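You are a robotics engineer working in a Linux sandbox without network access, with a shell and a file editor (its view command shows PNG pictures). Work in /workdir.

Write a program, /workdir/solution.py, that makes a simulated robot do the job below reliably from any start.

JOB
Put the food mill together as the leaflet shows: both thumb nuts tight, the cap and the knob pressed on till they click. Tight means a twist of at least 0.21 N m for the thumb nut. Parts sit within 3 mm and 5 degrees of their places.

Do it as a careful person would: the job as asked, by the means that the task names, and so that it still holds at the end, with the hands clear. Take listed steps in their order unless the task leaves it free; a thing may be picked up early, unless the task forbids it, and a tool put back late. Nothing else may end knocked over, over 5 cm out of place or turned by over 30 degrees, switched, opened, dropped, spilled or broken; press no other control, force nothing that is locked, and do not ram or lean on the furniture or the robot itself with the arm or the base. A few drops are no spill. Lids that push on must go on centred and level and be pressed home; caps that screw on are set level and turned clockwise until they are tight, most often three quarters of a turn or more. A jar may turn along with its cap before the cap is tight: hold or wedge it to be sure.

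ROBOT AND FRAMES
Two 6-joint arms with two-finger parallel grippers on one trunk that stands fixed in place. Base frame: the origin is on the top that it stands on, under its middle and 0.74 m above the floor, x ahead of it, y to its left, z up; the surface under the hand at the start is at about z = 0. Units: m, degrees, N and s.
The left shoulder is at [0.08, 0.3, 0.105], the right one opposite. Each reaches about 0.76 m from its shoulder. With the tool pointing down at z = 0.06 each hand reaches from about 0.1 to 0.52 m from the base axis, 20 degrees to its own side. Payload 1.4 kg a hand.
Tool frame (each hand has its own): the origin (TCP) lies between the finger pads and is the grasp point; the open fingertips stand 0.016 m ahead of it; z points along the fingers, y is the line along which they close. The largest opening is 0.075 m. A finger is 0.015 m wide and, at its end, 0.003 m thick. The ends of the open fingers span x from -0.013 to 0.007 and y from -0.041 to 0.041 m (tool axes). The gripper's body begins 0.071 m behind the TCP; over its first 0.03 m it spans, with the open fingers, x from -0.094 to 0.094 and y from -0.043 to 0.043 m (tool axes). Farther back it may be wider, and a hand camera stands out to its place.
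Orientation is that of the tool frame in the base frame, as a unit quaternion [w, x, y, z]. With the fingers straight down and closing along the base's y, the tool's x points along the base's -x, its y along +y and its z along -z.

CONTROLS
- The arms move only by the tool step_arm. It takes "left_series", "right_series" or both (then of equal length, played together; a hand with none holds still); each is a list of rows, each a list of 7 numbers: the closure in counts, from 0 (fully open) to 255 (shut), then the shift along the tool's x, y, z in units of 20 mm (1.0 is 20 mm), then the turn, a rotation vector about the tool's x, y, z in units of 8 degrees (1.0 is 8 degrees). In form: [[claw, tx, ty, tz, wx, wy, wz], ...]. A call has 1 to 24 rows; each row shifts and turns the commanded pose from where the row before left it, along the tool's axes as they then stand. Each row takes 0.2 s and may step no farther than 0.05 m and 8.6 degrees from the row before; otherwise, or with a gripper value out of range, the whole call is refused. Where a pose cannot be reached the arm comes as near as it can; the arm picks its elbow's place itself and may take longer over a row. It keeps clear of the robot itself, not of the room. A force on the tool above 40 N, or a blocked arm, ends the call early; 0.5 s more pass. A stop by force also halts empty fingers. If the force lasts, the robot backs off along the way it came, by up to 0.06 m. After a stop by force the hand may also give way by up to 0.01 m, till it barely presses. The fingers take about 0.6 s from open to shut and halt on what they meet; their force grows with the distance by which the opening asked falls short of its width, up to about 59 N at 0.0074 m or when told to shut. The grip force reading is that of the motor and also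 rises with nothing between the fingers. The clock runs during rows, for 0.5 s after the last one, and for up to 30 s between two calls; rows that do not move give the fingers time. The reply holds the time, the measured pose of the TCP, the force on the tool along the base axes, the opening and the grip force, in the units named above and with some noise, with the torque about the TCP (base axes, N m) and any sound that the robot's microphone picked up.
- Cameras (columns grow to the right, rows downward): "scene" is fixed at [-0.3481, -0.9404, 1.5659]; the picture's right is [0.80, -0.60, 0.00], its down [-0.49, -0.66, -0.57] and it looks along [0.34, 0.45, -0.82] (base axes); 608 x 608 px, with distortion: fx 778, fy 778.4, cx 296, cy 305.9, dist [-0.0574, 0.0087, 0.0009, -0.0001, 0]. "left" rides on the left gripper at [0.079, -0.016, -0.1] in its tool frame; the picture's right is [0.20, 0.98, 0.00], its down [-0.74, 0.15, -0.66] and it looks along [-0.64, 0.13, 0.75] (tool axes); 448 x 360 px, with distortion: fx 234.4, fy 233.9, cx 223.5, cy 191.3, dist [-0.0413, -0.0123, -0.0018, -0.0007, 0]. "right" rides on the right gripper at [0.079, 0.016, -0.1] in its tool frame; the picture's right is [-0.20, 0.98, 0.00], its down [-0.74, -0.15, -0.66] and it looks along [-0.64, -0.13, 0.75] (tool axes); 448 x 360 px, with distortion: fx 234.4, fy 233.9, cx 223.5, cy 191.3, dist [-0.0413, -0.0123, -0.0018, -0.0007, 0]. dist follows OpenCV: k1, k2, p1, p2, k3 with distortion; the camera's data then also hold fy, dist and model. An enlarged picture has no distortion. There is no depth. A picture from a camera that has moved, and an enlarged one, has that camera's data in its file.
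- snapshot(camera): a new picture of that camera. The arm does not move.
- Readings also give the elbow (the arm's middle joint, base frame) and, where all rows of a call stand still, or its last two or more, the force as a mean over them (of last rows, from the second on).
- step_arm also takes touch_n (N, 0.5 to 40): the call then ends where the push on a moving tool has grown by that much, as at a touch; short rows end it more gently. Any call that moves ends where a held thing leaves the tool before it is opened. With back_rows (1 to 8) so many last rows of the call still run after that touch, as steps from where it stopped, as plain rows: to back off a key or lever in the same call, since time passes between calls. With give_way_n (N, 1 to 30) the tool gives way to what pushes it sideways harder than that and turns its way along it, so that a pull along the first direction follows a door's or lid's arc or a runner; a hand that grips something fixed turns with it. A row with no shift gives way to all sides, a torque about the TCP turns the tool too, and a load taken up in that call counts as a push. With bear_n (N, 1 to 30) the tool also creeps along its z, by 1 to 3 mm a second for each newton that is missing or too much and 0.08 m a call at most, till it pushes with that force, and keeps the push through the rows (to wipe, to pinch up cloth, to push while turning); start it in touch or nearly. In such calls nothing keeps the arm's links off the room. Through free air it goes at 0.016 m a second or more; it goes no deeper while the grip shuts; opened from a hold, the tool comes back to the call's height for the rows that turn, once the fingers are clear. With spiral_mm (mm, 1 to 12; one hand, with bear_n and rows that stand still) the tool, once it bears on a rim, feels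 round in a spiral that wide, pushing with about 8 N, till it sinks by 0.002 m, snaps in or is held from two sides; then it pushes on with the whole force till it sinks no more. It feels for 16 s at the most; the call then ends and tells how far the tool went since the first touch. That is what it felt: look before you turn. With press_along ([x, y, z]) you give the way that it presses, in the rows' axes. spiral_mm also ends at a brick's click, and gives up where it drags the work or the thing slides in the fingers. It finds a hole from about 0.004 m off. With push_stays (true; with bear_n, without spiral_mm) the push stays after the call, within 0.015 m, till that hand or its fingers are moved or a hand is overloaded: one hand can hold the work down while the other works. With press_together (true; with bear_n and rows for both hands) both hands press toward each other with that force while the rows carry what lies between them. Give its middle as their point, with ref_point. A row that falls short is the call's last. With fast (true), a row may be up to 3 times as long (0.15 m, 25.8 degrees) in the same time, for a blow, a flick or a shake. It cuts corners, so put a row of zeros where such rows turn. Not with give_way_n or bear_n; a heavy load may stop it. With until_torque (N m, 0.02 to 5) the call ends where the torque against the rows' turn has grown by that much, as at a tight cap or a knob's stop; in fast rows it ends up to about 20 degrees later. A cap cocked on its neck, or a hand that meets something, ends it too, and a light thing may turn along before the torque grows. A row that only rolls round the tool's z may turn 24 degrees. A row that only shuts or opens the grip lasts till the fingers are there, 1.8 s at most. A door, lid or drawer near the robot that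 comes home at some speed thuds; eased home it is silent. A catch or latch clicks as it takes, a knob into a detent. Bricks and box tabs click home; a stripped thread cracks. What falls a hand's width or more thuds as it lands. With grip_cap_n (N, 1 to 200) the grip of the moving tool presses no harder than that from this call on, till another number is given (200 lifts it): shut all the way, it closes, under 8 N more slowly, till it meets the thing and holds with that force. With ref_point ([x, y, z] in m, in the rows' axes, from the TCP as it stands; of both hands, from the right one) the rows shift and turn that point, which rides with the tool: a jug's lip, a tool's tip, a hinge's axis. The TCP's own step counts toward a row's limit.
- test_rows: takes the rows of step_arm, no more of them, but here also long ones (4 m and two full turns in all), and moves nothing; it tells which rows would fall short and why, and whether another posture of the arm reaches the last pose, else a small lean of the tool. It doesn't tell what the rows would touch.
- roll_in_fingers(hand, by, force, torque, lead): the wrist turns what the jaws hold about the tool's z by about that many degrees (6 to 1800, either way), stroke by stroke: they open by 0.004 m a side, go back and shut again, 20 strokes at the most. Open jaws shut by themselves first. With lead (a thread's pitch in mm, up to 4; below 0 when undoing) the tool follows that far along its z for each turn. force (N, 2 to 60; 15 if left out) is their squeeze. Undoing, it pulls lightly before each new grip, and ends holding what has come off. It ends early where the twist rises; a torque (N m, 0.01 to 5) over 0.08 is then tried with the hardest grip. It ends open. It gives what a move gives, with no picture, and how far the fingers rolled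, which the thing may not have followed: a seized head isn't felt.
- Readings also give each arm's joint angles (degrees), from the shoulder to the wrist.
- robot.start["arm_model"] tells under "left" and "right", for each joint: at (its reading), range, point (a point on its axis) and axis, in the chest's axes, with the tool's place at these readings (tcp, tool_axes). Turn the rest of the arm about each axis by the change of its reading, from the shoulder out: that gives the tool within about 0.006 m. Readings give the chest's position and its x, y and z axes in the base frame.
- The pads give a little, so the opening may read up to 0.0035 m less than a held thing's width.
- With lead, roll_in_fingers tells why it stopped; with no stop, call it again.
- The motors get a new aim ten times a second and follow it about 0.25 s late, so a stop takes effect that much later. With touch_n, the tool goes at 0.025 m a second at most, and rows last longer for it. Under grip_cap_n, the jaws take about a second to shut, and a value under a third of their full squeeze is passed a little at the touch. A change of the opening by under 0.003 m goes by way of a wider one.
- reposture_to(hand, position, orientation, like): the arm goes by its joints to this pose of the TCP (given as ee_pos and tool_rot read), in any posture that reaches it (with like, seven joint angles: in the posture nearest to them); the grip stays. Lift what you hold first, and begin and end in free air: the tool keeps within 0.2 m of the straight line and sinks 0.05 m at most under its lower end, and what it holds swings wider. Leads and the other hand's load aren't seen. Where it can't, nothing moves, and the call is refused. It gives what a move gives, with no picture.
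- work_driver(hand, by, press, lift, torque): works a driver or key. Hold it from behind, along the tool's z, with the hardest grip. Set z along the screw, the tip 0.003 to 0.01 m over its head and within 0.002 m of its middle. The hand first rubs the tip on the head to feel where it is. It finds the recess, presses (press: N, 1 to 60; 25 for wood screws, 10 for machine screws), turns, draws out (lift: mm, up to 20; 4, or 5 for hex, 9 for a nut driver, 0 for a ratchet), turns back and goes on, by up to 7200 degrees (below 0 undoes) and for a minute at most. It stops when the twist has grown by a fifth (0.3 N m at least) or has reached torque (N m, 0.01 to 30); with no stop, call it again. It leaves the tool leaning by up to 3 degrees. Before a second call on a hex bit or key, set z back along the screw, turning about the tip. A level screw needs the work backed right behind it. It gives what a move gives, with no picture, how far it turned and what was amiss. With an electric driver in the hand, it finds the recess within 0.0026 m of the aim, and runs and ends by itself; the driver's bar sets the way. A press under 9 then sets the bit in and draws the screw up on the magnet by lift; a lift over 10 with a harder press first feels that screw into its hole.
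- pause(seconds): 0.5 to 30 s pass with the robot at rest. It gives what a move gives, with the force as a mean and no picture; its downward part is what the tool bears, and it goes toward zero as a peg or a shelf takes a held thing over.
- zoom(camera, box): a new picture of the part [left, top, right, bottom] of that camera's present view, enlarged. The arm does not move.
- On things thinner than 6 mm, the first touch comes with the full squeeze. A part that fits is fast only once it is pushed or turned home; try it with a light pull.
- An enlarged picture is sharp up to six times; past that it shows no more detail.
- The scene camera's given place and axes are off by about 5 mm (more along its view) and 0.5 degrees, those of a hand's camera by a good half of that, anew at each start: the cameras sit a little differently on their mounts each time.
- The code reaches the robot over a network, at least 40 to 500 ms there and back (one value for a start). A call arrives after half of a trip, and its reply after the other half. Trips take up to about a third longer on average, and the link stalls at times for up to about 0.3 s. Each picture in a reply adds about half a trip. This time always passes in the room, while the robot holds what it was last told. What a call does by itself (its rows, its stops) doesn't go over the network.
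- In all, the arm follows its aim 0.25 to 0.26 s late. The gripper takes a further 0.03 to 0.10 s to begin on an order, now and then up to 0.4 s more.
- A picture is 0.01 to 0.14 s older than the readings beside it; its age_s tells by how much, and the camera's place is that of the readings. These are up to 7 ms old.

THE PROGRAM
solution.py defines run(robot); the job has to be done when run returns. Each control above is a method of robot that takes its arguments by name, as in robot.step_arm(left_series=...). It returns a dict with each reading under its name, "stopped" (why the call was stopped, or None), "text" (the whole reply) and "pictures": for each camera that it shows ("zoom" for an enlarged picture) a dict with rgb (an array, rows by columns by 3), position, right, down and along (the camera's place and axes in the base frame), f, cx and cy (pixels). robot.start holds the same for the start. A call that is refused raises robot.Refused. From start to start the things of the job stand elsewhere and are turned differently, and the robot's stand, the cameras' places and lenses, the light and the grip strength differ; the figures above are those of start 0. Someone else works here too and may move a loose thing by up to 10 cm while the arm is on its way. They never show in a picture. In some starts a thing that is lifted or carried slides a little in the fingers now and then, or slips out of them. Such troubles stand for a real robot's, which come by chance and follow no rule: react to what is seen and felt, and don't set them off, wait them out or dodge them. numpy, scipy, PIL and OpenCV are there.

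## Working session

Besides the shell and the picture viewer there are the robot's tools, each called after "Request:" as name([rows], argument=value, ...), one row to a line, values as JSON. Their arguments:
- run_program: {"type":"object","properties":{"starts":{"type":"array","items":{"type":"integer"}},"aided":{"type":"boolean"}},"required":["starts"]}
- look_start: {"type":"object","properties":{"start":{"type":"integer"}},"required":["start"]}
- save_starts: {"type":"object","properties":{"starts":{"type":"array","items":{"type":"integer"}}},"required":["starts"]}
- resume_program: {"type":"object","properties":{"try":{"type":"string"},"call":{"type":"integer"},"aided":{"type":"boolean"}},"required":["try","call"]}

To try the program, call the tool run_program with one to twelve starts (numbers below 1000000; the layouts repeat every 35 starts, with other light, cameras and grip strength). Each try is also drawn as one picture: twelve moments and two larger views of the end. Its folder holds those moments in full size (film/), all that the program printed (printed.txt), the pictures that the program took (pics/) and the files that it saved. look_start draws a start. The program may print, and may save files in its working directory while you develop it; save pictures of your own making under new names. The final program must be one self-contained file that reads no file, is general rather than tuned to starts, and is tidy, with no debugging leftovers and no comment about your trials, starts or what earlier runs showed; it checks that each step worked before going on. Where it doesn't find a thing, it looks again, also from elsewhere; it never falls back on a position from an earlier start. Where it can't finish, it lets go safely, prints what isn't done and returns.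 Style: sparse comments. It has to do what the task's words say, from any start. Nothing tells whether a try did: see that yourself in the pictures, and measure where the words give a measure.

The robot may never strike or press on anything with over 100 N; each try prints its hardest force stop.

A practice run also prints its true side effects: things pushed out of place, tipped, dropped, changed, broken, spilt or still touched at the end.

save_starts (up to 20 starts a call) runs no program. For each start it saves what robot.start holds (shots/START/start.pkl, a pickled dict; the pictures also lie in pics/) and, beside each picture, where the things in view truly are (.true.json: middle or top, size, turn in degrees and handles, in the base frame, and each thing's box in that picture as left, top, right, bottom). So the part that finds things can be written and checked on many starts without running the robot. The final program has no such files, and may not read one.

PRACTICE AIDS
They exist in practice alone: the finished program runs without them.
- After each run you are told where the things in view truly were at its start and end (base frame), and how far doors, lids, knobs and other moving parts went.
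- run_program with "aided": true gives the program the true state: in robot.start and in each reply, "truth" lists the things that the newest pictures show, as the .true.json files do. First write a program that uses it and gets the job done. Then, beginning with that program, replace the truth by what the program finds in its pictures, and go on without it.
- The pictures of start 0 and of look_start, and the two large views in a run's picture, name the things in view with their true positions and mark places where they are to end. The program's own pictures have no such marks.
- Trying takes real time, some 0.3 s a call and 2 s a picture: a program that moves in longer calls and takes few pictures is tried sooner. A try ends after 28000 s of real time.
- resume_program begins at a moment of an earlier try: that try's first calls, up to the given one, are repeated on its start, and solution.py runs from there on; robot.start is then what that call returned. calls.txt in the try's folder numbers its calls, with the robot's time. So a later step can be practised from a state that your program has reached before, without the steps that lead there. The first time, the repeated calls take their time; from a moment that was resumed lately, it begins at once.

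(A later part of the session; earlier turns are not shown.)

```bash
cd /workdir && cat src/10_geo.py src/20_shapes.py src/30_vision.py
```

```text
"""Assembles the food mill.

Known shapes are fitted to the edges in the pictures. That calibrates both arms against the mill's
foot, finds the loose parts, and measures each held part against its seat before it is lowered.
"""
import copy

import cv2
import numpy as np
from scipy.spatial.transform import Rotation

cv2.setNumThreads(1)
MM = 0.001
DEG = np.pi / 180
UP = np.array([0.0, 0.0, 1.0])
norm = np.linalg.norm
rng = np.random.default_rng(0)


class Trouble(Exception):
    """An attempt went wrong; the step may be tried again."""


# ---------------------------------------------------------------- poses (4x4, any leading axes)

def shift(p):
    p = np.asarray(p, float)
    T = np.tile(np.eye(4), p.shape[:-1] + (1, 1))
    T[..., :3, 3] = p
    return T


def turn(axis, angle):
    T = np.tile(np.eye(4), np.shape(angle) + (1, 1))
    i, j = (axis + 1) % 3, (axis + 2) % 3
    T[..., i, i] = T[..., j, j] = np.cos(angle)
    T[..., j, i], T[..., i, j] = np.sin(angle), -np.sin(angle)
    return T


def rise(height):
    return shift(np.multiply.outer(height, UP))


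def pose(R, p):
    T = shift(p)
    T[..., :3, :3] = R
    return T


def inv(T):
    R = np.swapaxes(T[..., :3, :3], -1, -2)
    return pose(R, -(R @ T[..., :3, 3:])[..., 0])


def move(T, P):
    P = np.asarray(P, float)
    if P.ndim == 1:
        return T[..., :3, :3] @ P + T[..., :3, 3]
    return P @ np.swapaxes(T[..., :3, :3], -1, -2) + T[..., None, :3, 3]


def spin(rotvec, pivot=(0, 0, 0)):
    R = Rotation.from_rotvec(rotvec).as_matrix()
    return pose(R, pivot - R @ np.asarray(pivot, float))


def rotvec(T):
    return Rotation.from_matrix(T[..., :3, :3]).as_rotvec()


def unit(v):
    return v / (norm(v, axis=-1, keepdims=True) + 1e-12)


def angle(a, b):
    return np.arccos(np.clip((unit(a) * unit(b)).sum(-1), -1, 1))


def between(A, B, t):
    """Poses on the straight way from A to B."""
    R = Rotation.from_rotvec(np.multiply.outer(t, rotvec(B @ inv(A)))).as_matrix()
    return pose(R @ A[:3, :3], A[:3, 3] + np.multiply.outer(t, B[:3, 3] - A[:3, 3]))


def each(A, B):
    """All products of a pose from A and one from B."""
    return (A.reshape(-1, 1, 4, 4) @ B.reshape(1, -1, 4, 4)).reshape(-1, 4, 4)


def degrees(*args):
    return np.arange(*args) * DEG


# ---------------------------------------------------------------- shapes (mm; origin under the middle)

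class Mesh:
    def __init__(self, *solids):
        starts = np.cumsum([0] + [len(v) for v, _ in solids])
        self.points = np.vstack([v for v, _ in solids]) * MM
        faces = np.vstack([f + s for (_, f), s in zip(solids, starts)])
        a, b, c = self.points[faces.T]
        normals = np.cross(b - a, c - a)
        real = norm(normals, axis=1) > 1e-13
        self.faces, self.normals = faces[real], unit(normals[real])
        self.areas = norm(normals[real], axis=1) / 2
        self.levels = (self.normals * a[real]).sum(1)
        sides = np.sort(np.vstack([self.faces[:, k] for k in ([0, 1], [1, 2], [2, 0])]), axis=1)
        order = np.lexsort(sides.T)
        sides, owner = sides[order], order % len(self.faces)
        twin = np.flatnonzero((sides[1:] == sides[:-1]).all(1))
        self.edges, self.flanks = sides[twin], np.c_[owner[twin], owner[twin + 1]]
        self.sharp = angle(*self.normals[self.flanks.T]) > 38 * DEG
        self.middle = (self.points.min(0) + self.points.max(0)) / 2
        self.radius = norm(self.points - self.middle, axis=1).max()
        self.samples = {}

    def dots(self, step):
        """Points all over the surface, about a step apart."""
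        if step not in self.samples:
            dice = np.random.default_rng(0)
            a, b = self.points[self.edges[self.sharp].T]
            k = np.repeat(np.arange(len(a)), np.ceil(3 * norm(a - b, axis=1) / step).astype(int))
            on_edges = a[k] + dice.random((len(k), 1)) * (b - a)[k]
            k = np.repeat(np.arange(len(self.faces)), np.ceil(3 * self.areas / step ** 2).astype(int))
            on_faces = (dice.dirichlet([1, 1, 1], len(k))[..., None] * self.points[self.faces[k]]).sum(1)
            P = np.vstack([self.points, on_edges, on_faces])
            cell = np.round(P / step).astype(np.int64) @ [1 << 40, 1 << 20, 1]
            self.samples[step] = P[np.unique(cell, return_index=True)[1]]
        return self.samples[step]


def loft(*rings, hollow=False):
    m, n = len(rings), len(rings[0])
    V, i = np.vstack(rings), np.arange(n)
    j, F = (i + 1) % n, []
    for k in range(m if hollow else m - 1):
        a, b = k * n, (k + 1) % m * n
        F += [np.c_[a + i, a + j, b + j], np.c_[a + i, b + j, b + i]]
    if not hollow:
        V = np.vstack([V, np.mean(rings[0], 0), np.mean(rings[-1], 0)])
        F += [np.c_[j, i, [m * n] * n], np.c_[(m - 1) * n + i, (m - 1) * n + j, [m * n + 1] * n]]
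    return V, np.vstack(F)


def ring(r, z, n=32, x=0.0):
    a, r = np.arange(n) * 2 * np.pi / n, r * (1 + np.pi ** 2 / (3 * n * n))
    return np.c_[x + r * np.cos(a), r * np.sin(a), [z] * n]


def lathe(*profile, n=32, x=0.0, hollow=False):
    return loft(*[ring(r, z, n, x) for r, z in profile], hollow=hollow)


def rect(x0, x1, y0, y1, z, r=0.0):
    corners = (x1 - r, y1 - r), (x0 + r, y1 - r), (x0 + r, y0 + r), (x1 - r, y0 + r)
    return np.array([[x + r * np.cos(a), y + r * np.sin(a), z] for k, (x, y) in enumerate(corners)
                     for a in (k + np.linspace(0, 1, 5 if r else 1)) * np.pi / 2])


def box(x0, x1, y0, y1, z0, z1, r=0.0):
    return loft(rect(x0, x1, y0, y1, z0, r), rect(x0, x1, y0, y1, z1, r))


def rod(a, b, r, n=10, ends=0.0):
    a, b = np.array(a, float), np.array(b, float)
    z = unit(b - a)
    x = unit(np.cross(z, [0.3, 0.5, 0.8]))
    V, F = lathe((r, -ends), (r, norm(b - a) + ends), n=n)
    return a + V @ np.array([x, np.cross(z, x), z]), F


def bore(r, z0, z1, x):
    return lathe((r, z0), (r + 0.3, (z0 + z1) / 2), (r, z1 + 0.01), n=16, x=x, hollow=True)


def blade(start):
    return loft(*[move(turn(2, (start + 120 * t) * DEG) @ rise(0.3 + 15.7 * t),
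                       [[9, 0, 0], [9, 0, 3.2], [43, 0, 3.2], [43, 0, 0]]) for t in np.linspace(0, 1, 13)])


def jaw(side, width, pad=False):
    """One finger in the tool's frame; pad: only the part whose edges show clearly."""
    levels = [(-61, -95, 5.4, 25.6), (-53, -95, 4.2, 24), (-42, -61, 3.1, 20.6)]
    if pad:
        levels = [(-60.8, -72, 5.4, 25.6), (-48, -62.7, 3.5, 23.1)]
    return loft(*[rect(x, 6.5, *sorted(side * (width / 2 + np.array([inner, outer]))), z)
                  for z, x, inner, outer in levels + [(-10.7, -29.1, 0.9, 7.6), (16, -5.9, 0, 2.8)]])


def gripper(width, side):
    """The whole hand at this opening (mm)."""
    span = max(width / 2 + 27, 46)
    return Mesh(jaw(1, width), jaw(-1, width), box(-95, 7, -span, span, -69, -61), box(-90, 4, -46, 46, -88, -69),
                rod((-44, 0, -88), (-44, 0, -150), 31), rod((-20, 0, -120), (80, -16 * side, -114), 7, 4),
                rod((79, -16 * side, -100), (95, -19 * side, -119), 16, 8))


ROD_X, ROD_TOP, BOARD_TOP, FOOT_TOP = 102, 154, 16, 28
FOOT_PLATE = box(-124.5, 124.5, -69.5, 69.5, BOARD_TOP, FOOT_TOP, 24)
FOOT_RING = lathe((52.5, FOOT_TOP), (50.5, 33), (48.5, 33), (46.5, FOOT_TOP), (47.5, 23), n=48, hollow=True)
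RODS = [lathe((3.9, FOOT_TOP), (3.9, 152), (2.9, ROD_TOP), n=16, x=x) for x in (-ROD_X, ROD_X)]
BOARD = Mesh(box(-408, 408, -88, 218, 0, BOARD_TOP))
FOOT = Mesh(FOOT_PLATE, FOOT_RING, *RODS)
LOBES = 14.4 + 0.52 * np.cos(np.arange(48) * np.pi / 2)

SHAPES = {
    'tube': Mesh(lathe((4.55, 0), (10.86, 0), (10.86, 95), (4.55, 95), hollow=True)),
    'bowl': Mesh(lathe((41.6, 0), (55.9, 12), (62.4, 26), (69.9, 44.7), (68.6, 46), (59.4, 26), (52.9, 13),
                       (42.3, 4), n=48)),
    'hopper': Mesh(lathe((41.9, 0), (49.8, 0), (49.8, 10.6), (81.2, 58.9), (78.5, 59), (48, 10.6), (48, 3.3),
                         (41.9, 3.3), n=48, hollow=True),
                   box(81, 117, -15, 15, 56, 59), box(-117, -81, -15, 15, 56, 59),
                   bore(5, 56, 59, ROD_X), bore(5, 56, 59, -ROD_X)),
    'sieve': Mesh(lathe((47, 0), (47, 2), n=48), lathe((6.1, 2), (6.1, 19.2), (4.2, 23), n=16)),
    'paddle': Mesh(lathe((11.9, 0), (11.9, 24.5), (10.9, 25.5), n=24), lathe((6.4, 25.5), (6.4, 64.2), (5.6, 65), n=20),
                   box(-4, 4, -4, 4, 65, 76.2), lathe((2.9, 76.2), (2.9, 86), (1.8, 87), n=16), blade(0), blade(180)),
    'bush': Mesh(lathe((7.2, 0), (11.9, 0), (11.9, 27), (7.2, 27), hollow=True)),
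    'bridge': Mesh(box(-117, 117, -13.85, 13.85, 0, 10),
                   bore(4.7, 0, 10, ROD_X), bore(4.7, 0, 10, -ROD_X), bore(7.75, 0, 10, 0)),
    'nut': Mesh(loft(ring(4.3, 0, 48), ring(9.56, 0, 48), ring(9.56, 5, 48), ring(LOBES, 5, 48), ring(LOBES, 17, 48),
                     ring(4.3, 18, 48), hollow=True)),
    'crank': Mesh(loft(rect(-4.93, 4.93, -4.93, 4.93, 0, 0.05), rect(-12, 72.3, -12.1, 12.1, 0, 6),
                       rect(-12, 72.3, -12.1, 12.1, 10.9, 6), rect(-4.93, 4.93, -4.93, 4.93, 10.9, 0.05), hollow=True),
                  lathe((4.46, 10.9), (4.46, 29.8), (3.2, 31), n=16, x=62.4)),
    'knob': Mesh(lathe((4.5, 15), (4.5, 0), (10.9, 0), (10.9, 7), (14.4, 16), (14.9, 22), (14.9, 34), (13.7, 38.5),
                       (10.8, 41), (6, 42))),
    'cap': Mesh(lathe((3.25, 9), (3.25, 0), (10.9, 0), (10.9, 13), (10.5, 15), (9.3, 16.4), (7, 17))),
}


# ---------------------------------------------------------------- fitting shapes to pictures

class Body:
    def __init__(self, mesh, T, kind=None):
        self.mesh, self.T, self.kind = mesh, T, kind

    @property
    def middle(self):
        return move(self.T, self.mesh.middle)


def camera_pose(picture):
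    u, _, v = np.linalg.svd(np.c_[picture['right'], picture['down'], picture['along']])
    return pose(u @ v, picture['position'])


class View:
    """An undistorted picture, its camera's pose T, and the robot's own parts that may stand in the way."""

    def __init__(self, picture):
        self.rgb, self.f = np.asarray(picture['rgb']), picture['f']
        self.centre = np.array([picture['cx'], picture['cy']])
        self.K = np.array([[self.f, 0, self.centre[0]], [0, self.f, self.centre[1]], [0, 0, 1]])
        if picture.get('dist') is not None:
            lens = self.K.copy()
            lens[1, 1] = picture['fy']
            self.rgb = cv2.undistort(self.rgb, lens, np.asarray(picture['dist']), None, self.K)
        self.size = np.array(self.rgb.shape[1::-1])
        self.T = camera_pose(picture)
        self.riders, self.screens, self.arm, self.q = [], [], None, None

    def pixel(self, P):
        return self.centre + self.f * P[..., :2] / np.maximum(P[..., 2:], MM)

    def project(self, P):
        return self.pixel(move(inv(self.T), P))

    def shows(self, u, rim=3):
        return ((u > rim) & (u < self.size - 1 - rim)).all(-1)

    def obstacles(self, bodies):
        """Meshes with their poses in the camera's frame."""
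        back = inv(self.T)
        return self.riders + [(b.mesh, back @ b.T) for b in self.screens + list(bodies)]

    def mask(self, obstacles):
        out = np.zeros(self.rgb.shape[:2], np.uint8)
        for mesh, M in obstacles:
            P = move(M, mesh.points)[mesh.faces[mesh.normals @ inv(M)[:3, 3] > mesh.levels]]
            for corners in np.round(self.pixel(P[P[..., 2].min(1) > 0.01]) * 8).astype(np.int32):
                cv2.fillConvexPoly(out, corners, 1, shift=3)
        return out

    def on_level(self, z):
        """The homography from (x, y) at this height to pixels."""
        M = inv(self.T)[:3]
        return self.K @ np.c_[M[:, :2], M[:, 2] * z + M[:, 3]]


def hidden(P, mesh, M, slack):
    """Which of these points, in the camera's frame, lie behind the mesh."""
    out, rays = np.zeros(len(P), bool), unit(P)
    middle = move(M, mesh.middle)
    near = np.flatnonzero(middle @ middle - (rays @ middle) ** 2 < mesh.radius ** 2)
    front = mesh.faces[mesh.normals @ inv(M)[:3, 3] - mesh.levels > 1e-6] if len(near) else []
    if len(front):
        a, b, c = move(M, mesh.points)[front.T]
        sides = np.cross([b, c, a], [c, a, b])
        sides = (sides / (sides[0] * a).sum(1)[:, None]).astype(np.float32)
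        a, b, c = sides @ (P[near] - slack * rays[near]).T.astype(np.float32)
        out[near] = ((np.minimum(np.minimum(a, b), c) >= -1e-6) & (a + b + c > 1)).any(0)
    return out


class Outline:
    """Samples along the edges that a body should show in a view."""

    def __init__(self, view, body, others=(), count=240):
        self.view, self.body = view, body
        mesh, M = body.mesh, inv(view.T) @ body.T
        front = (mesh.normals @ inv(M)[:3, 3] > mesh.levels)[mesh.flanks]
        rim = front[:, 0] != front[:, 1]
        shown = np.flatnonzero(rim | (mesh.sharp & front[:, 0]))
        a, b = move(M, mesh.points)[mesh.edges[shown].T]
        length = np.minimum(norm(view.pixel(a) - view.pixel(b), axis=1), 700) * (np.maximum(a, b)[:, 2] > 0.03)
        ends = np.cumsum(length)
        at = np.arange(1, ends[-1], max(2.5, ends[-1] / (8 * count)))
        k = np.searchsorted(ends, at)
        P = b[k] + ((ends[k] - at) / length[k])[:, None] * (a - b)[k]
        keep = np.flatnonzero((P[:, 2] > 0.03) & view.shows(view.pixel(P)))
        if len(keep) > count:
            keep = keep[np.linspace(0, len(keep) - 1, count).astype(int)]
        keep = keep[~hidden(P[keep], mesh, M, 0.4 * MM)]
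        whole = len(keep)
        for other, N in view.obstacles(o for o in others if o is not body):
            if len(keep):
                keep = keep[~hidden(P[keep], other, N, 1.5 * MM)]
        self.share = len(keep) / max(whole, 1)
        P, k = P[keep], k[keep]
        self.points, self.u, self.rim = move(inv(M), P), view.pixel(P), rim[shown][k]
        self.along = unit(view.pixel(P + 1e-3 * (b - a)[k]) - self.u)
        self.across = self.along[:, ::-1] * [1, -1]

    def __len__(self):
        return len(self.u)

    def seek(self, reach, image):
        """Notes the strongest colour steps across each sample."""
        offsets = np.arange(-int(reach) - 3, int(reach) + 4)
        line = self.u[:, None] + offsets[:, None] * self.across[:, None]
        profile = sum(cv2.remap(image, (line + side * self.along[:, None]).astype(np.float32), None, cv2.INTER_LINEAR,
                                borderMode=cv2.BORDER_REPLICATE).astype(np.float32) for side in (-1.3, 0, 1.3))
        profile = profile.reshape(len(self), len(offsets), -1)
        step = norm(2 * (profile[:, 3:-1] - profile[:, 1:-3]) + (profile[:, 4:] - profile[:, :-4]) / 2, axis=2) / 18
        left, mid, right = step[:, :-2], step[:, 1:-1], step[:, 2:]
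        peaks = np.where((mid >= left) & (mid > right) & (mid > 2.2), mid, 0)
        best = np.arange(len(self))[:, None], np.argsort(-peaks, axis=1)[:, :4]
        exact = offsets[3:-3] + (left - right) / 2 / np.minimum(left - 2 * mid + right, -1e-6)
        strength = peaks[best]
        self.found = np.where(strength > 0, exact[best], 1e3)
        self.trust = np.minimum(strength / 10, 1) * np.sqrt(strength / (strength[:, :1] + 1e-9))

    def misfit(self, scale):
        """Each sample's distance to its likeliest edge, its weight, and its slope over a twist of the body."""
        view, W = self.view, move(self.body.T, self.points)
        P = move(inv(view.T), W)
        gaps = self.found - ((view.pixel(P) - self.u) * self.across).sum(1)[:, None]
        weights = self.trust / (1 + (gaps / scale) ** 2) ** 2
        best = np.arange(len(P)), weights.argmax(1)
        slope = view.f / P[:, 2:] * np.c_[self.across, -(self.across * P[:, :2]).sum(1) / P[:, 2]] @ view.T[:3, :3].T
        return gaps[best], weights[best], np.c_[slope, np.cross(W, slope)]

    def agreement(self):
        gaps, weights, _ = self.misfit(1.5)
        return np.minimum(3 * weights, 1) * (abs(gaps) < 1.5)


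class Freedom:
    """Unknowns that move views or bodies. Each member has a basis from the unknowns to its twist in the base frame."""

    def __init__(self, bases, spread, x=None):
        self.bases, self.spread = bases, np.asarray(spread, float)
        self.x = np.zeros(len(self.spread)) if x is None else x.copy()


def loose(members, pivot, slide, tilt, axes=np.eye(3)):
    """Lets the members move as one, by about so many mm along and degrees about the axes."""
    basis = np.block([[axes, np.cross(pivot, axes.T).T], [np.zeros((3, 3)), axes]])
    spread = np.r_[np.broadcast_to(slide, 3) * MM, np.broadcast_to(tilt, 3) * DEG]
    return Freedom({member: basis for member in members}, spread)


def align(pairs, freedoms, reaches, others=(), paint=None, count=240):
    """Moves what is free till the bodies' outlines lie on the views' edges; gives the outlines and the covariance."""
    ends = np.cumsum([0] + [len(f.x) for f in freedoms])
    bases = {}
    for f, a, b in zip(freedoms, ends, ends[1:]):
        for member, basis in f.bases.items():
            bases.setdefault(member, np.zeros((6, ends[-1])))[:, a:b] = basis
    x, prior = np.concatenate([f.x for f in freedoms]), np.concatenate([f.spread for f in freedoms]) ** -2
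    for reach in reaches:
        outlines = [o for o in (Outline(view, body, others, count) for view, body in pairs) if len(o) > 3]
        for o in outlines:
            o.seek(reach, paint(o.view, o.body) if paint else o.view.rgb)
        for scale in np.maximum(np.array([0.7, 0.5, 0.35, 0.25]) * reach, 0.9):
            H, g = np.diag(prior), -prior * x
            for o in outlines:
                gaps, weights, J = o.misfit(scale)
                B = bases.get(o.body, 0) - bases.get(o.view, 0)
                Jw = J.T * weights / scale ** 2
                H, g = H + B.T @ (Jw @ J) @ B, g + B.T @ (Jw @ gaps)
            step = np.linalg.solve(H, g)
            x += step
            for member, basis in bases.items():
                twist, at = basis @ step, member.T[:3, 3]
                member.T = shift(twist[:3] + np.cross(twist[3:], at)) @ spin(twist[3:], at) @ member.T
    for f, a, b in zip(freedoms, ends, ends[1:]):
        f.x = x[a:b]
    return outlines, np.linalg.inv(H)


def agreement(outlines):
    return np.concatenate([o.agreement() for o in outlines]).mean() if outlines else 0.0


def edge_maps(view, coarse):
    """Edge strength in eight directions, in the picture shrunk by this factor."""
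    image = cv2.GaussianBlur(view.rgb.astype(np.float32), (0, 0), 0.5 * coarse + 0.3)
    image = cv2.resize(image, None, fx=1 / coarse, fy=1 / coarse)
    gx, gy = cv2.Sobel(image, -1, 1, 0, scale=1 / 8), cv2.Sobel(image, -1, 0, 1, scale=1 / 8)
    xx, xy, yy = (gx * gx).sum(2), (gx * gy).sum(2), (gy * gy).sum(2)
    steep, way = np.sqrt(xx + yy), np.arctan2(2 * xy, xx - yy) / 2
    strength = steep / (steep + 3) * steep / (cv2.dilate(steep, np.ones((3, 3))) + 1e-3)
    cross = cv2.getStructuringElement(cv2.MORPH_CROSS, (3, 3))
    return np.array([cv2.dilate((strength * np.cos(way - k * np.pi / 8) ** 6).astype(np.float32), cross) for k in range(8)])


def slide(outline, maps, reach, coarse):
    """The shift across the view (m) that lays the outline on most edges, and how well it does."""
    if len(outline) < 8:
        return np.zeros(3), 0.0
    view, r = outline.view, int(reach / coarse) + 1
    ways = np.round(np.arctan2(outline.across[:, 1], outline.across[:, 0]) * 8 / np.pi).astype(int) % 8
    maps = np.pad(maps, ((0, 0), (r, r + 1), (r, r + 1)))
    spots = np.round((outline.u + 0.5) / coarse - 0.5).astype(int)
    votes = sum(maps[k, y:y + 2 * r + 1, x:x + 2 * r + 1] for (x, y), k in zip(spots, ways)) / len(outline)
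    far = np.linspace(-1, 1, 2 * r + 1) ** 2
    votes = cv2.GaussianBlur(votes, (0, 0), 0.8) * (1 - 0.08 * (far[:, None] + far))
    y, x = np.unravel_index(votes.argmax(), votes.shape)
    depth = move(inv(view.T), outline.body.middle)[2]
    return view.T[:3, :2] @ [x - r, y - r] * coarse * depth / view.f, float(votes.max())
```

```bash
cd /workdir && cat src/40_arm.py src/50_space.py
```

```text
# ---------------------------------------------------------------- arms

LOW = np.array([-148, -88, 2, -88, -88, -118]) * DEG
HIGH = np.array([148, 118, 175, 88, 88, 118]) * DEG
BAND = np.array([0.3, 0.45, 0.5, 0.5, 0.4, 0.4]) * DEG      # by how much friction makes the joints trail
DOWN = turn(1, np.pi)
ZEROED = np.array([0, 25, 76, 79, 0, 0]) * DEG              # the posture in which the read position is about right
DOUBT = np.r_[np.array([0.7, 0.9, 1.1, 2, 2, 2.7]) * DEG, [3.5 * MM] * 3]
OPENING = 0.075
# Links as rods (mm): the frame that carries one, its ends, its radius.
LIMBS = [(0, (0, 0, -105), (0, 0, -45), 40), (0, (15, -12, -5), (15, 12, -5), 42), (1, (0, 0, 0), (0, 0, 264), 34),
         (2, (0, 0, 0), (45, 0, 50), 48), (2, (45, 0, 55), (245, 0, 60), 34), (3, (48, 0, -74), (-8, 0, -74), 36),
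         (3, (0, 0, 0), (0, 0, -40), 38)]
MAST = [((0, 0, -20), (0, 0, 15), 48), ((0, 0, 15), (-5, 0, 65), 38), ((0, 0, 50), (-135, 0, 520), 22)]
LINKS = [Mesh(*[rod(a, b, r, ends=r / 2) for frame, a, b, r in LIMBS if frame == k]) for k in range(4)]


def to_segment(P, a, b):
    t = np.clip(((P - a) * (b - a)).sum(-1) / ((b - a) ** 2).sum(-1), 0, 1)
    return norm(P - a - t[..., None] * (b - a), axis=-1)


class Arm:
    """One arm. q are its true joint angles: the readings plus the calibrated offsets."""

    def __init__(self, robot, name, report):
        self.robot, self.name, self.report = robot, name, report
        self.side = 1 if name == 'left' else -1
        start = robot.start
        joints = start['arm_model'][name]['point']
        self.base = np.round(np.add(start['chest position'], [*joints[0][:2], joints[1][2]]), 3)
        self.errors, self.offset, self.drift = np.zeros(9), np.zeros(6), np.zeros(3)
        self.claw, self.hands = 0, {}
        self.read(start)
        self.aim, self.adrift = self.reading.copy(), True
        self.given_lens = inv(self.chain(self.reading)[-1]) @ camera_pose(start['pictures'][name])
        self.lens = self.given_lens.copy()

    def chain(self, q):
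        """The frames of column, upper arm, forearm, wrist and tool."""
        column = shift(self.base + self.drift) @ turn(2, q[..., 0])
        upper = column @ shift([0.02, 0, 0]) @ turn(1, q[..., 1])
        fore = upper @ rise(0.264) @ turn(1, q[..., 2] - np.pi / 2)
        wrist = fore @ shift([0.245, 0, 0.06]) @ turn(1, q[..., 3] - np.pi / 2)
        tool = wrist @ rise(-0.074) @ turn(0, -q[..., 4]) @ turn(2, -q[..., 5]) @ shift([-0.044, 0, -0.1663]) @ DOWN
        return column, upper, fore, wrist, tool

    def tool(self, q=None):
        return self.chain(self.q if q is None else q)[-1]

    def solve(self, T):
        """Joint angles for tool poses; NaN where out of reach."""
        x, y, z = np.moveaxis(move(T, [-0.044, 0, -0.1663]) - self.base - self.drift, -1, 0)
        swing = np.arctan2(y, x)
        M = turn(2, -swing) @ T @ DOWN
        pitch = np.arctan2(M[..., 0, 2], M[..., 2, 2])
        u, v, fore = np.hypot(x, y) - 0.02 + 0.074 * np.sin(pitch), z + 0.074 * np.cos(pitch), np.hypot(0.245, 0.06)
        cosine = (u * u + v * v - 0.264 ** 2 - fore ** 2) / (2 * 0.264 * fore)
        bend = np.arccos(np.where(abs(cosine) < 1, cosine, np.nan))
        shoulder = np.arctan2(u, v) - np.arctan2(fore * np.sin(bend), 0.264 + fore * np.cos(bend))
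        elbow = bend + np.arctan2(0.06, 0.245)
        return np.stack([swing, shoulder, elbow, pitch + np.pi - shoulder - elbow,
                         np.arcsin(np.clip(M[..., 1, 2], -1, 1)), np.arctan2(-M[..., 1, 0], M[..., 1, 1])], -1)

    def leeway(self, q):
        """Degrees to the nearest joint limit."""
        q = q - self.offset
        return np.nan_to_num(np.minimum(q - LOW, HIGH - q).min(-1) / DEG, nan=-90)

    def sway(self, q):
        """The twist that each of the arm's errors gives the tool."""
        nudges = 1e-5 * np.eye(6)
        steps = self.tool(q + nudges) @ inv(self.tool(q))
        back = (self.tool(ZEROED + nudges) - self.tool(ZEROED))[:, :3, 3]
        return np.c_[np.c_[steps[:, :3, 3] - back, rotvec(steps)].T / 1e-5, np.eye(6, 3)]

    def correct(self, errors):
        """errors: the joints' offsets, and the tool's shift in the zeroed posture."""
        self.errors, self.offset = errors, errors[:6]
        self.drift = errors[6:] - (self.tool(ZEROED + self.offset) - self.tool(ZEROED))[:3, 3]

    def hand(self, width=None):
        mm = int(round((self.width if width is None else width) / MM))
        if mm not in self.hands:
            self.hands[mm] = gripper(mm, self.side)
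        return self.hands[mm]

    def bodies(self):
        return [Body(mesh, T) for mesh, T in zip(LINKS + [self.hand()], self.chain(self.q))]

    def limbs(self, q):
        frames = self.chain(q)
        return [(move(frames[k], np.multiply(a, MM)), move(frames[k], np.multiply(b, MM)), r * MM) for k, a, b, r in LIMBS]

    def balls(self, q):
        """Spheres that cover the hand: centres and radii."""
        spots = np.array([[87, -17 * self.side, -110, 21], [40, -8 * self.side, -116, 12], [-44, 0, -115, 36],
                          [-44, 0, -166, 40], [-15, 35, -68, 32], [-15, -35, -68, 32], [-72, 35, -70, 32],
                          [-72, -35, -70, 32], [-15, 32, -28, 26], [-15, -32, -28, 26], [0, 28, 4, 14],
                          [0, -28, 4, 14]]) * MM
        return move(self.tool(q), spots[:, :3]), spots[:, 3]

    @property
    def q(self):
        return self.reading + self.offset

    def read(self, reply):
        name, sign = self.name, -self.side
        j = reply[name + '_joint angles']
        q = np.array([sign * j[0], j[1], j[3], j[4], sign * (j[5] - 90), sign * j[6]]) * DEG
        self.reading = self.solve(pose(self.chain(q)[-1][:3, :3], reply[name + '_ee_pos'] + self.drift))
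        if not abs(self.reading - q).max() < DEG:
            self.reading = q
        self.width = max(reply[name + '_gripper_width'], 0.0)
        self.force, self.moment = np.array(reply[name + '_ft_force']), np.array(reply[name + '_moment'])

    def call(self, control, **args):
        reply = getattr(self.robot, control)(**args)
        self.report(reply)
        return reply

    def send(self, aims, **options):
        """Plays joint aims (as read) as rows."""
        for first in range(0, len(aims), 24):
            poses = self.chain(np.vstack([self.aim, aims[first:first + 24]]))[-1]
            steps = inv(poses[:-1]) @ poses[1:]
            rows = [[self.claw, *row] for row in np.c_[steps[:, :3, 3] / 0.02, rotvec(steps) / (8 * DEG)].tolist()]
            reply = self.call('step_arm', **{self.name + '_series': rows}, **options)
            self.aim = aims[first:first + 24][-1]
            if reply['stopped'] or 'bear_n' in options:
                self.aim, self.adrift = self.reading.copy(), True
                break
        return reply

    def glide(self, path, pace=1.0, **options):
        """Goes from where the arm is through these joint angles, leading each joint by its friction."""
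        corners = np.vstack([self.q, path])
        at = np.linspace(0, len(corners) - 1, 8 * len(corners) + 40)
        dense = np.transpose([np.interp(at, range(len(corners)), joint) for joint in corners.T])
        poses = self.tool(dense)
        effort = np.max([norm(np.diff(poses[:, :3, 3], axis=0), axis=1) / 0.04, abs(np.diff(dense, axis=0)).max(1) / (7 * DEG),
                         norm(rotvec(inv(poses[:-1]) @ poses[1:]), axis=1) / (6.8 * DEG)], axis=0)
        done = np.r_[0, np.cumsum(effort + 1e-9)]
        count = int(np.ceil(done[-1] / pace))
        strides = np.r_[0.2, 0.55, np.ones(count - 1), 0.6, 0.3, 0.1] if count > 1 else np.ones(2)
        marks = np.cumsum(strides) / strides.sum() * done[-1]
        last, lead, aims = self.reading, self.aim - self.reading, []
        for q in np.transpose([np.interp(marks, done, joint) for joint in dense.T]) - self.offset:
            lead = np.clip(lead + 2.0 * (q - last), np.minimum(lead, -BAND), np.maximum(lead, BAND))
            lead = lead if count < 2 else (lead + np.clip(lead, -BAND, BAND)) / 2
            aims.append(np.clip(q + lead, LOW + 0.2 * DEG, HIGH - 0.2 * DEG))
            last = q
        return self.send(np.array(aims), **options)

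    def straight(self, T, pace=0.3, **options):
        path = self.solve(between(self.tool(), T, np.linspace(0, 1, 9)[1:]))
        if np.isnan(path).any():
            raise Trouble('a pose is out of reach')
        return self.glide(path, pace, **options)

    def settle(self, T, points=((0, 0, 0),), sideways=0.8 * MM, height=1.5 * MM, tries=6):
        """Corrects till these points of the tool are as near to their places as asked."""
        for attempt in range(tries + 1):
            off = move(T, points) - move(self.tool(), points)
            error = norm(off[:, :2], axis=1).max()
            if attempt == tries or error < sideways * (1 + 0.12 * attempt) and abs(off[:, 2]).max() < height:
                return error
            self.straight(T)

    def anchor(self):
        """In free air: makes the robot's commanded pose known again."""
        if self.adrift:
            q, sign = np.clip(self.reading, LOW + DEG, HIGH - DEG), -self.side
            T, j = self.chain(q)[-1], q / DEG
            self.call('reposture_to', hand=self.name, position=(T[:3, 3] - self.drift).tolist(),
                      orientation=np.roll(Rotation.from_matrix(T[:3, :3]).as_quat(), 1).tolist(),
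                      like=[sign * j[0], j[1], 0.0, j[2], j[3], sign * j[4] + 90, sign * j[5]])
            self.aim, self.adrift = q, False

    def grip(self, width, **options):
        self.claw = int(round(255 * (1 - np.clip(width / OPENING, 0, 1))))
        return self.send(np.array([self.aim] * 2), **options)


# ---------------------------------------------------------------- free space

CELL, CORNER, GRID = 2 * MM, np.array([-0.4, -1.0]), (600, 1000)
FROM_CELL = np.array([[0, CELL, CORNER[0]], [CELL, 0, CORNER[1]], [0, 0, 1]])     # (column, row) to (x, y)
GROWTHS = np.array([0, 2, 4, 6, 10, 14, 20]) * MM


def cells(P):
    i = np.clip(((P[..., 0] - CORNER[0]) / CELL + 0.5).astype(np.int32), 0, GRID[0] - 1)
    return i * GRID[1] + np.clip(((P[..., 1] - CORNER[1]) / CELL + 0.5).astype(np.int32), 0, GRID[1] - 1)


def places():
    return CORNER + CELL * np.moveaxis(np.indices(GRID), 0, -1)


def stamp(heights, bodies):
    heights = heights.astype(np.float32)
    for body in bodies:
        P = move(body.T, body.mesh.dots(1.5 * MM))
        np.maximum.at(heights.ravel(), cells(P), P[:, 2].astype(np.float32))
    return cv2.morphologyEx(heights, cv2.MORPH_CLOSE, np.ones((3, 3)))


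class Space:
    """What an arm has to keep clear of: a height map of the room, and the robot itself."""

    def __init__(self, heights, arm, other):
        self.arm, self.heights = arm, heights
        self.rods = other.limbs(other.q) + [(np.multiply(a, MM), np.multiply(b, MM), r * MM) for a, b, r in MAST]
        self.rods += [(c, c + MM * UP, r) for c, r in zip(*other.balls(other.q))]
        layers, grown = [], np.round(heights * 1e4).astype(np.int16)
        for k in range(round(GROWTHS[-1] / CELL) + 1):
            if np.isclose(k * CELL, GROWTHS).any():
                layers.append(grown.ravel())
            grown = cv2.dilate(grown, cv2.getStructuringElement(cv2.MORPH_CROSS if k % 2 else cv2.MORPH_RECT, (3, 3)))
        self.layers = np.concatenate(layers)

    def over(self, T, dots, margin):
        """Per pose: the least height of the dots over all that lies within the margin of them."""
        layer = np.searchsorted(GROWTHS, np.broadcast_to(margin, len(T)) + 1e-6) - 1
        out, dots = np.zeros(len(T)), np.c_[dots, np.ones(len(dots))].T.astype(np.float32)
        for k in range(0, len(T), 200):
            P = np.swapaxes(T[k:k + 200, :3].astype(np.float32) @ dots, 1, 2)
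            below = self.layers[cells(P) + (layer[k:k + 200] * self.heights.size)[:, None]]
            out[k:k + 200] = (P[..., 2] - below * np.float32(1e-4)).min(1)
        return out

    def from_robot(self, q, load=()):
        """Per posture: how far hand, forearm and load stay from the rest of the robot."""
        limbs = self.arm.limbs(q)
        P, radii = self.arm.balls(q)
        if len(load):
            P, radii = np.hstack([P, move(self.arm.tool(q), load)]), np.r_[radii, np.full(len(load), 0.01)]
        gaps = [(to_segment(P, a[:, None], b[:, None]) - radii - r).min(1) for a, b, r in limbs[:3]]
        links = [(a + t * (b - a), r) for a, b, r in limbs[2:] for t in (0.25, 0.6, 1)]
        P, radii = np.hstack([P, np.stack([c for c, _ in links], 1)]), np.r_[radii, [r for _, r in links]]
        gaps += [(to_segment(P, a, b) - radii - r).min(1) - 0.01 for a, b, r in self.rods]
        return np.min(gaps, axis=0)

    def clear(self, q, margin, width=None, load=None, under=None):
        """Which postures keep the margin (sideways; under: downward). load: a body posed in the tool's frame."""
        arm = self.arm
        margin = np.broadcast_to(margin, len(q))
        under = margin if under is None else np.broadcast_to(under, len(q))
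        ok = arm.leeway(q) > 0.3
        tests = [(4, arm.hand(width).dots(9 * MM)), (3, LINKS[3].dots(20 * MM))]
        if load is not None:
            tests.append((4, move(load.T, load.mesh.dots(7 * MM))))
        for frame, dots in tests:
            k = np.flatnonzero(ok)
            ok[k] = self.over(arm.chain(q[k])[frame], dots, margin[k]) > under[k]
        k = np.flatnonzero(ok)
        ok[k] = self.from_robot(q[k], () if load is None else move(load.T, load.mesh.dots(40 * MM))) > 0
        return ok

    def sees(self, eyes, point, spare):
        """Which eyes have a free line to within this distance of the point."""
        ways = eyes - point
        reach = np.linspace(spare, norm(ways, axis=1), 60).T
        P = point + unit(ways)[:, None] * reach[..., None]
        return (P[..., 2] > self.layers[cells(P) + 2 * self.heights.size] * 1e-4).all(1)

    def route(self, goal, load=None):
        """Joint angles to pass through on a free way to the goal, or None."""
        arm, start = self.arm, self.arm.q
        ends = arm.balls(np.array([start, goal]))[0]

        def free(a, b):
            q = np.linspace(a, b, int(abs(b - a).max() / (1.5 * DEG)) + 3)[1:-1]
            away = norm(arm.balls(q)[0][:, None] - ends, axis=-1).max(-1).min(-1)
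            q, away = q[away > 0.012], away[away > 0.012]
            margin = np.minimum(0.22 * away, 0.02)
            return all(self.clear(q[k], margin[k], load=load, under=0.7 * margin[k] - 2 * MM).all()
                       for k in (slice(2, None, 5), slice(None)))

        def length(*stops):
            return norm(np.diff([start, *stops, goal], axis=0) * [1, 1, 1, 0.6, 0.6, 0.4], axis=1).sum()

        if free(start, goal):
            return [goal]
        outs, ins = [], []
        for scatter in (0.25, 0.5, 1, 1, 1.6, 1.6):
            vias = start + rng.choice([0, 0, 0.25, 0.5, 0.75, 1, 1], (70, 1)) * (goal - start)
            vias += scatter * DEG * rng.normal([0, -14, -14, 0, 0, 0], [10, 16, 14, 16, 10, 20], vias.shape)
            vias = np.clip(vias, LOW + arm.offset + 2 * DEG, HIGH + arm.offset - 2 * DEG)
            for via in sorted(vias[self.clear(vias, 0.01, load=load)], key=length)[:24]:
                out, into = free(start, via), free(via, goal)
                if out and into:
                    return [via, goal]
                outs, ins = outs + [via] * out, ins + [via] * into
            for a, b in sorted(((a, b) for a in outs for b in ins), key=lambda pair: length(*pair))[:30]:
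                if free(a, b):
                    return [a, b, goal]
        return None


def postures(arm, count=90000):
    """Random postures to look from, with the camera's pose for each."""
    q = rng.uniform([-125, -60, 50, -25, -35, -108], [125, 50, 150, 60, 35, 108], (count, 6)) * DEG
    q[:, 3] = np.pi - q[:, 1] - q[:, 2] - q[:, 3]
    q = q[arm.leeway(q) > 5]
    tools = arm.tool(q)
    keep = (tools[:, 2, 3] > 0.05) & (tools[:, 2, 3] < 0.36)
    return q[keep], (tools[keep] @ arm.lens).astype(np.float32)
```

```bash
cd /workdir && cat src/60_sight.py
```

```text
# ---------------------------------------------------------------- looking

def rig_colours(rgb):
    """Masks of the board's green and the foot's red."""
    r, g, b = np.moveaxis(cv2.blur(rgb, (3, 3)).astype(np.float32) + 2, -1, 0)
    return (g > 1.12 * r) & (g > 1.06 * b), (r > 1.45 * g) & (r * b > 1.45 * g * g) & (r > 45)


def overhead(view, image, z, shrink=1):
    """The image laid out on the grid's cells at this height; 0 outside the view."""
    H = view.on_level(z) @ FROM_CELL @ np.diag([shrink, shrink, 1])
    size = GRID[1] // shrink, GRID[0] // shrink
    out = cv2.warpPerspective(image, H, size, flags=cv2.INTER_NEAREST | cv2.WARP_INVERSE_MAP)
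    rows, columns = np.arange(size[1], dtype=np.float32), np.arange(size[0], dtype=np.float32)
    depth = np.add.outer(np.float32(H[2, 1]) * rows + np.float32(H[2, 2]), np.float32(H[2, 0]) * columns)
    return out * ((depth > 0.02) & (depth < (0.5 if view.arm else 9)))


class Sight:
    """The cameras, their calibration, and the moves that looking takes."""

    def __init__(self, robot):
        self.robot, self.arms = robot, []
        self.arms += [Arm(robot, name, self.report) for name in ('left', 'right')]
        self.mast = Body(Mesh(*[rod(*piece) for piece in MAST]), np.eye(4))
        self.scene_fix, self.foot, self.board = np.eye(4), None, None
        self.parts, self.loads, self.pools, self.ceiling = [], {}, {}, 0.115
        near = np.min([norm(places() - arm.base[:2], axis=-1) for arm in self.arms], axis=0) < 0.43
        self.clutter = np.where(near, 0.16, 0.3).astype(np.float32)

    def report(self, reply):
        for arm in self.arms:
            if arm.name + '_ee_pos' in reply:
                arm.read(reply)

    def other(self, arm):
        return self.arms[arm is self.arms[0]]

    def standing(self, but=()):
        return [b for b in [self.foot] + self.parts if b is not None and b not in but]

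    def space(self, arm, but=()):
        return Space(stamp(np.maximum(self.clutter, self.ceiling), self.standing(but)), arm, self.other(arm))

    def snap(self, arm, box=None):
        """A picture from this arm's camera (None: the scene camera), enlarged if a box is given."""
        name = arm.name if arm else 'scene'
        reply = self.robot.snapshot(camera=name) if box is None else self.robot.zoom(camera=name, box=box)
        self.report(reply)
        view = View(reply['pictures'][name if box is None else 'zoom'])
        view.screens = [self.mast] + [b for a in self.arms for b in a.bodies()[:3 if a is arm else None]]
        if arm:
            view.arm, view.q, view.width = arm, arm.solve(shift(arm.drift) @ view.T @ inv(arm.given_lens)), arm.width
            self.repose(view)
        else:
            view.T = self.scene_fix @ view.T
        keep_view(view)  # DEV
        return view

    def repose(self, view):
        arm = view.arm
        view.T = arm.tool(view.q + arm.offset) @ arm.lens
        view.riders = [(arm.hand(view.width), inv(arm.lens))]

    def zoom(self, arm, point, radius):
        """An enlarged picture around the point; None if that is out of view."""
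        whole = View(self.robot.start['pictures'][arm.name if arm else 'scene'])
        P = move(inv(arm.tool() @ arm.lens if arm else self.scene_fix @ whole.T), point)
        if P[2] < 0.03 or not whole.shows(whole.pixel(P), 8):
            return None
        half = np.clip(whole.f * radius * norm(P) / P[2] ** 2 / whole.size[1], 1 / 12, 0.5) * whole.size
        u = np.clip(whole.pixel(P), half, whole.size - half)
        return self.snap(arm, np.round(np.r_[u - half, u + half]).astype(int).tolist())

    def go(self, arm, goal, space=None):
        load = self.loads.get(arm)
        arm.anchor()
        way = (space or self.space(arm)).route(goal, load)
        if way is None:
            return False
        for q in way:
            stopped = arm.glide([q], 0.75 if load else 1.0)['stopped']
            if stopped or abs(arm.q - q).max() > 4 * DEG:
                log('move stopped', stopped, (arm.q - q) / DEG)  # DEV
                raise Trouble(f'the {arm.name} arm was stopped on its way')
        return True

    def pool(self, arm):
        if arm not in self.pools:
            self.pools[arm] = postures(arm)
        return self.pools[arm]

    def outlooks(self, arm, space, point, near, far, spare=0.03):
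        """Free postures whose camera has the point in the open part of its picture."""
        q, cameras = self.pool(arm)
        P = ((point - cameras[:, :3, 3])[:, None] @ cameras[:, :3, :3])[:, 0]
        x, y = P[:, 0] / P[:, 2], P[:, 1] / P[:, 2]
        good = (P[:, 2] > 0) & (abs(x) < 0.45) & (abs(y + 0.42) < 0.18) & (abs(norm(P, axis=1) - (near + far) / 2) < (far - near) / 2)
        k = rng.permutation(np.flatnonzero(good))[:500]
        k = k[space.clear(q[k], 0.02, load=self.loads.get(arm))]
        k = k[space.sees(cameras[k, :3, 3], point, spare)] if spare else k
        return q[k], cameras[k]

    def rise_from_start(self):
        for arm in self.arms:
            T = arm.tool()
            outward = unit((T[:3, 3] - arm.base) * [1, 1, 0])
            arm.straight(rise(0.02) @ T, 0.5)
            arm.straight(shift(0.11 * UP - 0.03 * outward) @ spin(22 * DEG * np.cross(outward, UP), T[:3, 3]) @ T, 0.7)

    def sweep(self, arm, bearings):
        """Pictures from high up, all round the arm's own base."""
        views = []
        for k, bearing in enumerate(bearings):
            way = 1 - 2 * (k % 2)
            q = np.array([-arm.side * bearing, -32 + 6 * way, 108 - 4 * way, 80, 8 * way, -14 * way]) * DEG
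            if self.go(arm, q):
                views.append(self.snap(arm))
        return views

    def find_foot(self, views):
        """The pose at which the foot covers most red and its board most green."""
        red, green, seen = np.zeros((3, GRID[0] // 4, GRID[1] // 4), np.float32)
        for view in views:
            shown = 1 - view.mask(view.obstacles(()))
            for total, mask in zip((green, red, seen), (*rig_colours(view.rgb), 1)):
                total += overhead(view, shown * mask, 0.022, 4)
        red, green, best = red / (seen + 0.5), green / (seen + 0.5), (0.0, None)
        around = (np.moveaxis(np.indices((121, 121)), 0, -1) - 60) * 4 * CELL
        for yaw in degrees(0, 360, 5):
            x, y = np.moveaxis(around @ turn(2, yaw)[:2, :2], -1, 0) / MM
            foot, board = (abs(x) < 124) & (abs(y) < 69), (abs(x) < 408) & (abs(y - 65) < 153)
            rim = (abs(x) < 170) & (abs(y) < 115) & ~foot
            score = (cv2.filter2D(red, -1, (foot / foot.sum() - rim / rim.sum()).astype(np.float32), borderType=0)
                     + cv2.filter2D(green, -1, ((board & ~foot) / board.sum()).astype(np.float32), borderType=0))
            at = np.unravel_index(score.argmax(), score.shape)
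            if score[at] > best[0]:
                best = score[at], shift([*(CORNER + 4 * CELL * np.array(at)), 0]) @ turn(2, yaw)
        log('foot', float(best[0]), best[1][:2, 3], rotvec(best[1]) / DEG)  # DEV
        if best[0] > 0.6:
            self.foot, self.board = Body(FOOT, best[1], 'foot'), Body(BOARD, best[1].copy(), 'board')
        return self.foot is not None

    def calibrate_lens(self, arm, views):
        """Finds where the camera truly sits from the fingers in its pictures."""
        width = views[0].width / MM
        fingers = Body(Mesh(jaw(1, width, True), jaw(-1, width, True)), np.eye(4))
        for view in views:
            view.T, view.riders, view.screens, view.kept = arm.given_lens.copy(), [], [], view.screens
        shifts = [slide(Outline(view, fingers), edge_maps(view, 1), 14, 1)[0] for view in views]
        for view in views:
            view.T = shift(-np.median(shifts, axis=0)) @ view.T
        mount = loose(views, views[0].T[:3, 3], [2.5, 2.5, 5], 0.15, views[0].T[:3, :3])
        outlines, _ = align([(view, fingers) for view in views], [mount], (8, 5, 3, 3))
        arm.lens = views[0].T
        log('lens', arm.name, (arm.lens - arm.given_lens)[:3, 3] / MM, float(agreement(outlines)))  # DEV
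        for view in views:
            view.screens = view.kept
            self.repose(view)

    def calibrate(self, views, rounds):
        """Fits joint offsets, scene camera and foot to all these views. rounds: lists of reaches in pixels."""
        rig, plate = [self.foot, self.board], Body(Mesh(FOOT_PLATE), None)
        masks = {}

        def paint(view, body):
            if view not in masks:
                green, red = rig_colours(view.rgb)
                masks[view] = [cv2.GaussianBlur(cv2.morphologyEx(np.uint8(m) * 200, cv2.MORPH_CLOSE, np.ones((5, 5))), (0, 0), 1.2)
                               for m in (red, red | green)]
            return masks[view][body is self.board]

        for reaches in rounds:
            coarse, plate.T = reaches[0] > 10, self.foot.T.copy()
            joints = [Freedom({v: arm.sway(v.q + arm.offset) for v in views if v.arm is arm}, DOUBT, arm.errors)
                      for arm in self.arms]
            scene = [v for v in views if not v.arm]
            before = scene[0].T
            freedoms = joints + [loose(rig + [plate], self.foot.T[:3, 3], [30, 30, 0.5], [0.03, 0.03, 5]),
                                 loose(scene, before[:3, 3], 8, 0.7)]
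            freedoms += [loose([v], v.T[:3, 3], 0.7, 0.2) for v in views if v.arm and not coarse]
            pairs = [(v, b) for v in views for b in (plate if coarse else self.foot, self.board)]
            outlines, _ = align(pairs, freedoms, reaches, () if coarse else self.standing() + [self.board], paint if coarse else None)
            self.scene_fix = scene[0].T @ inv(before) @ self.scene_fix
            for arm, freedom in zip(self.arms, joints):
                arm.correct(freedom.x)
            for view in views:
                if view.arm:
                    self.repose(view)
            log('cal', reaches, *[np.round(a.errors / np.repeat([DEG, MM], [6, 3]), 1) for a in self.arms], self.foot.T[:3, 3], rotvec(self.foot.T)[2] / DEG, float(agreement(outlines)))  # DEV
        spots = (places() - self.board.middle[:2]) @ self.board.T[:2, :2]
        self.floor = np.float32(BOARD_TOP * MM * (abs(spots) < np.ptp(BOARD.points, axis=0)[:2] / 2).all(2))
        self.pools = {}
        return agreement([o for o in outlines if o.body is self.foot])

    def park(self, arm):
        """Draws the arm back, turned away from the other one."""
        return self.go(arm, np.array([arm.side * 25, -38, 112, 80, 0, 0]) * DEG)
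```

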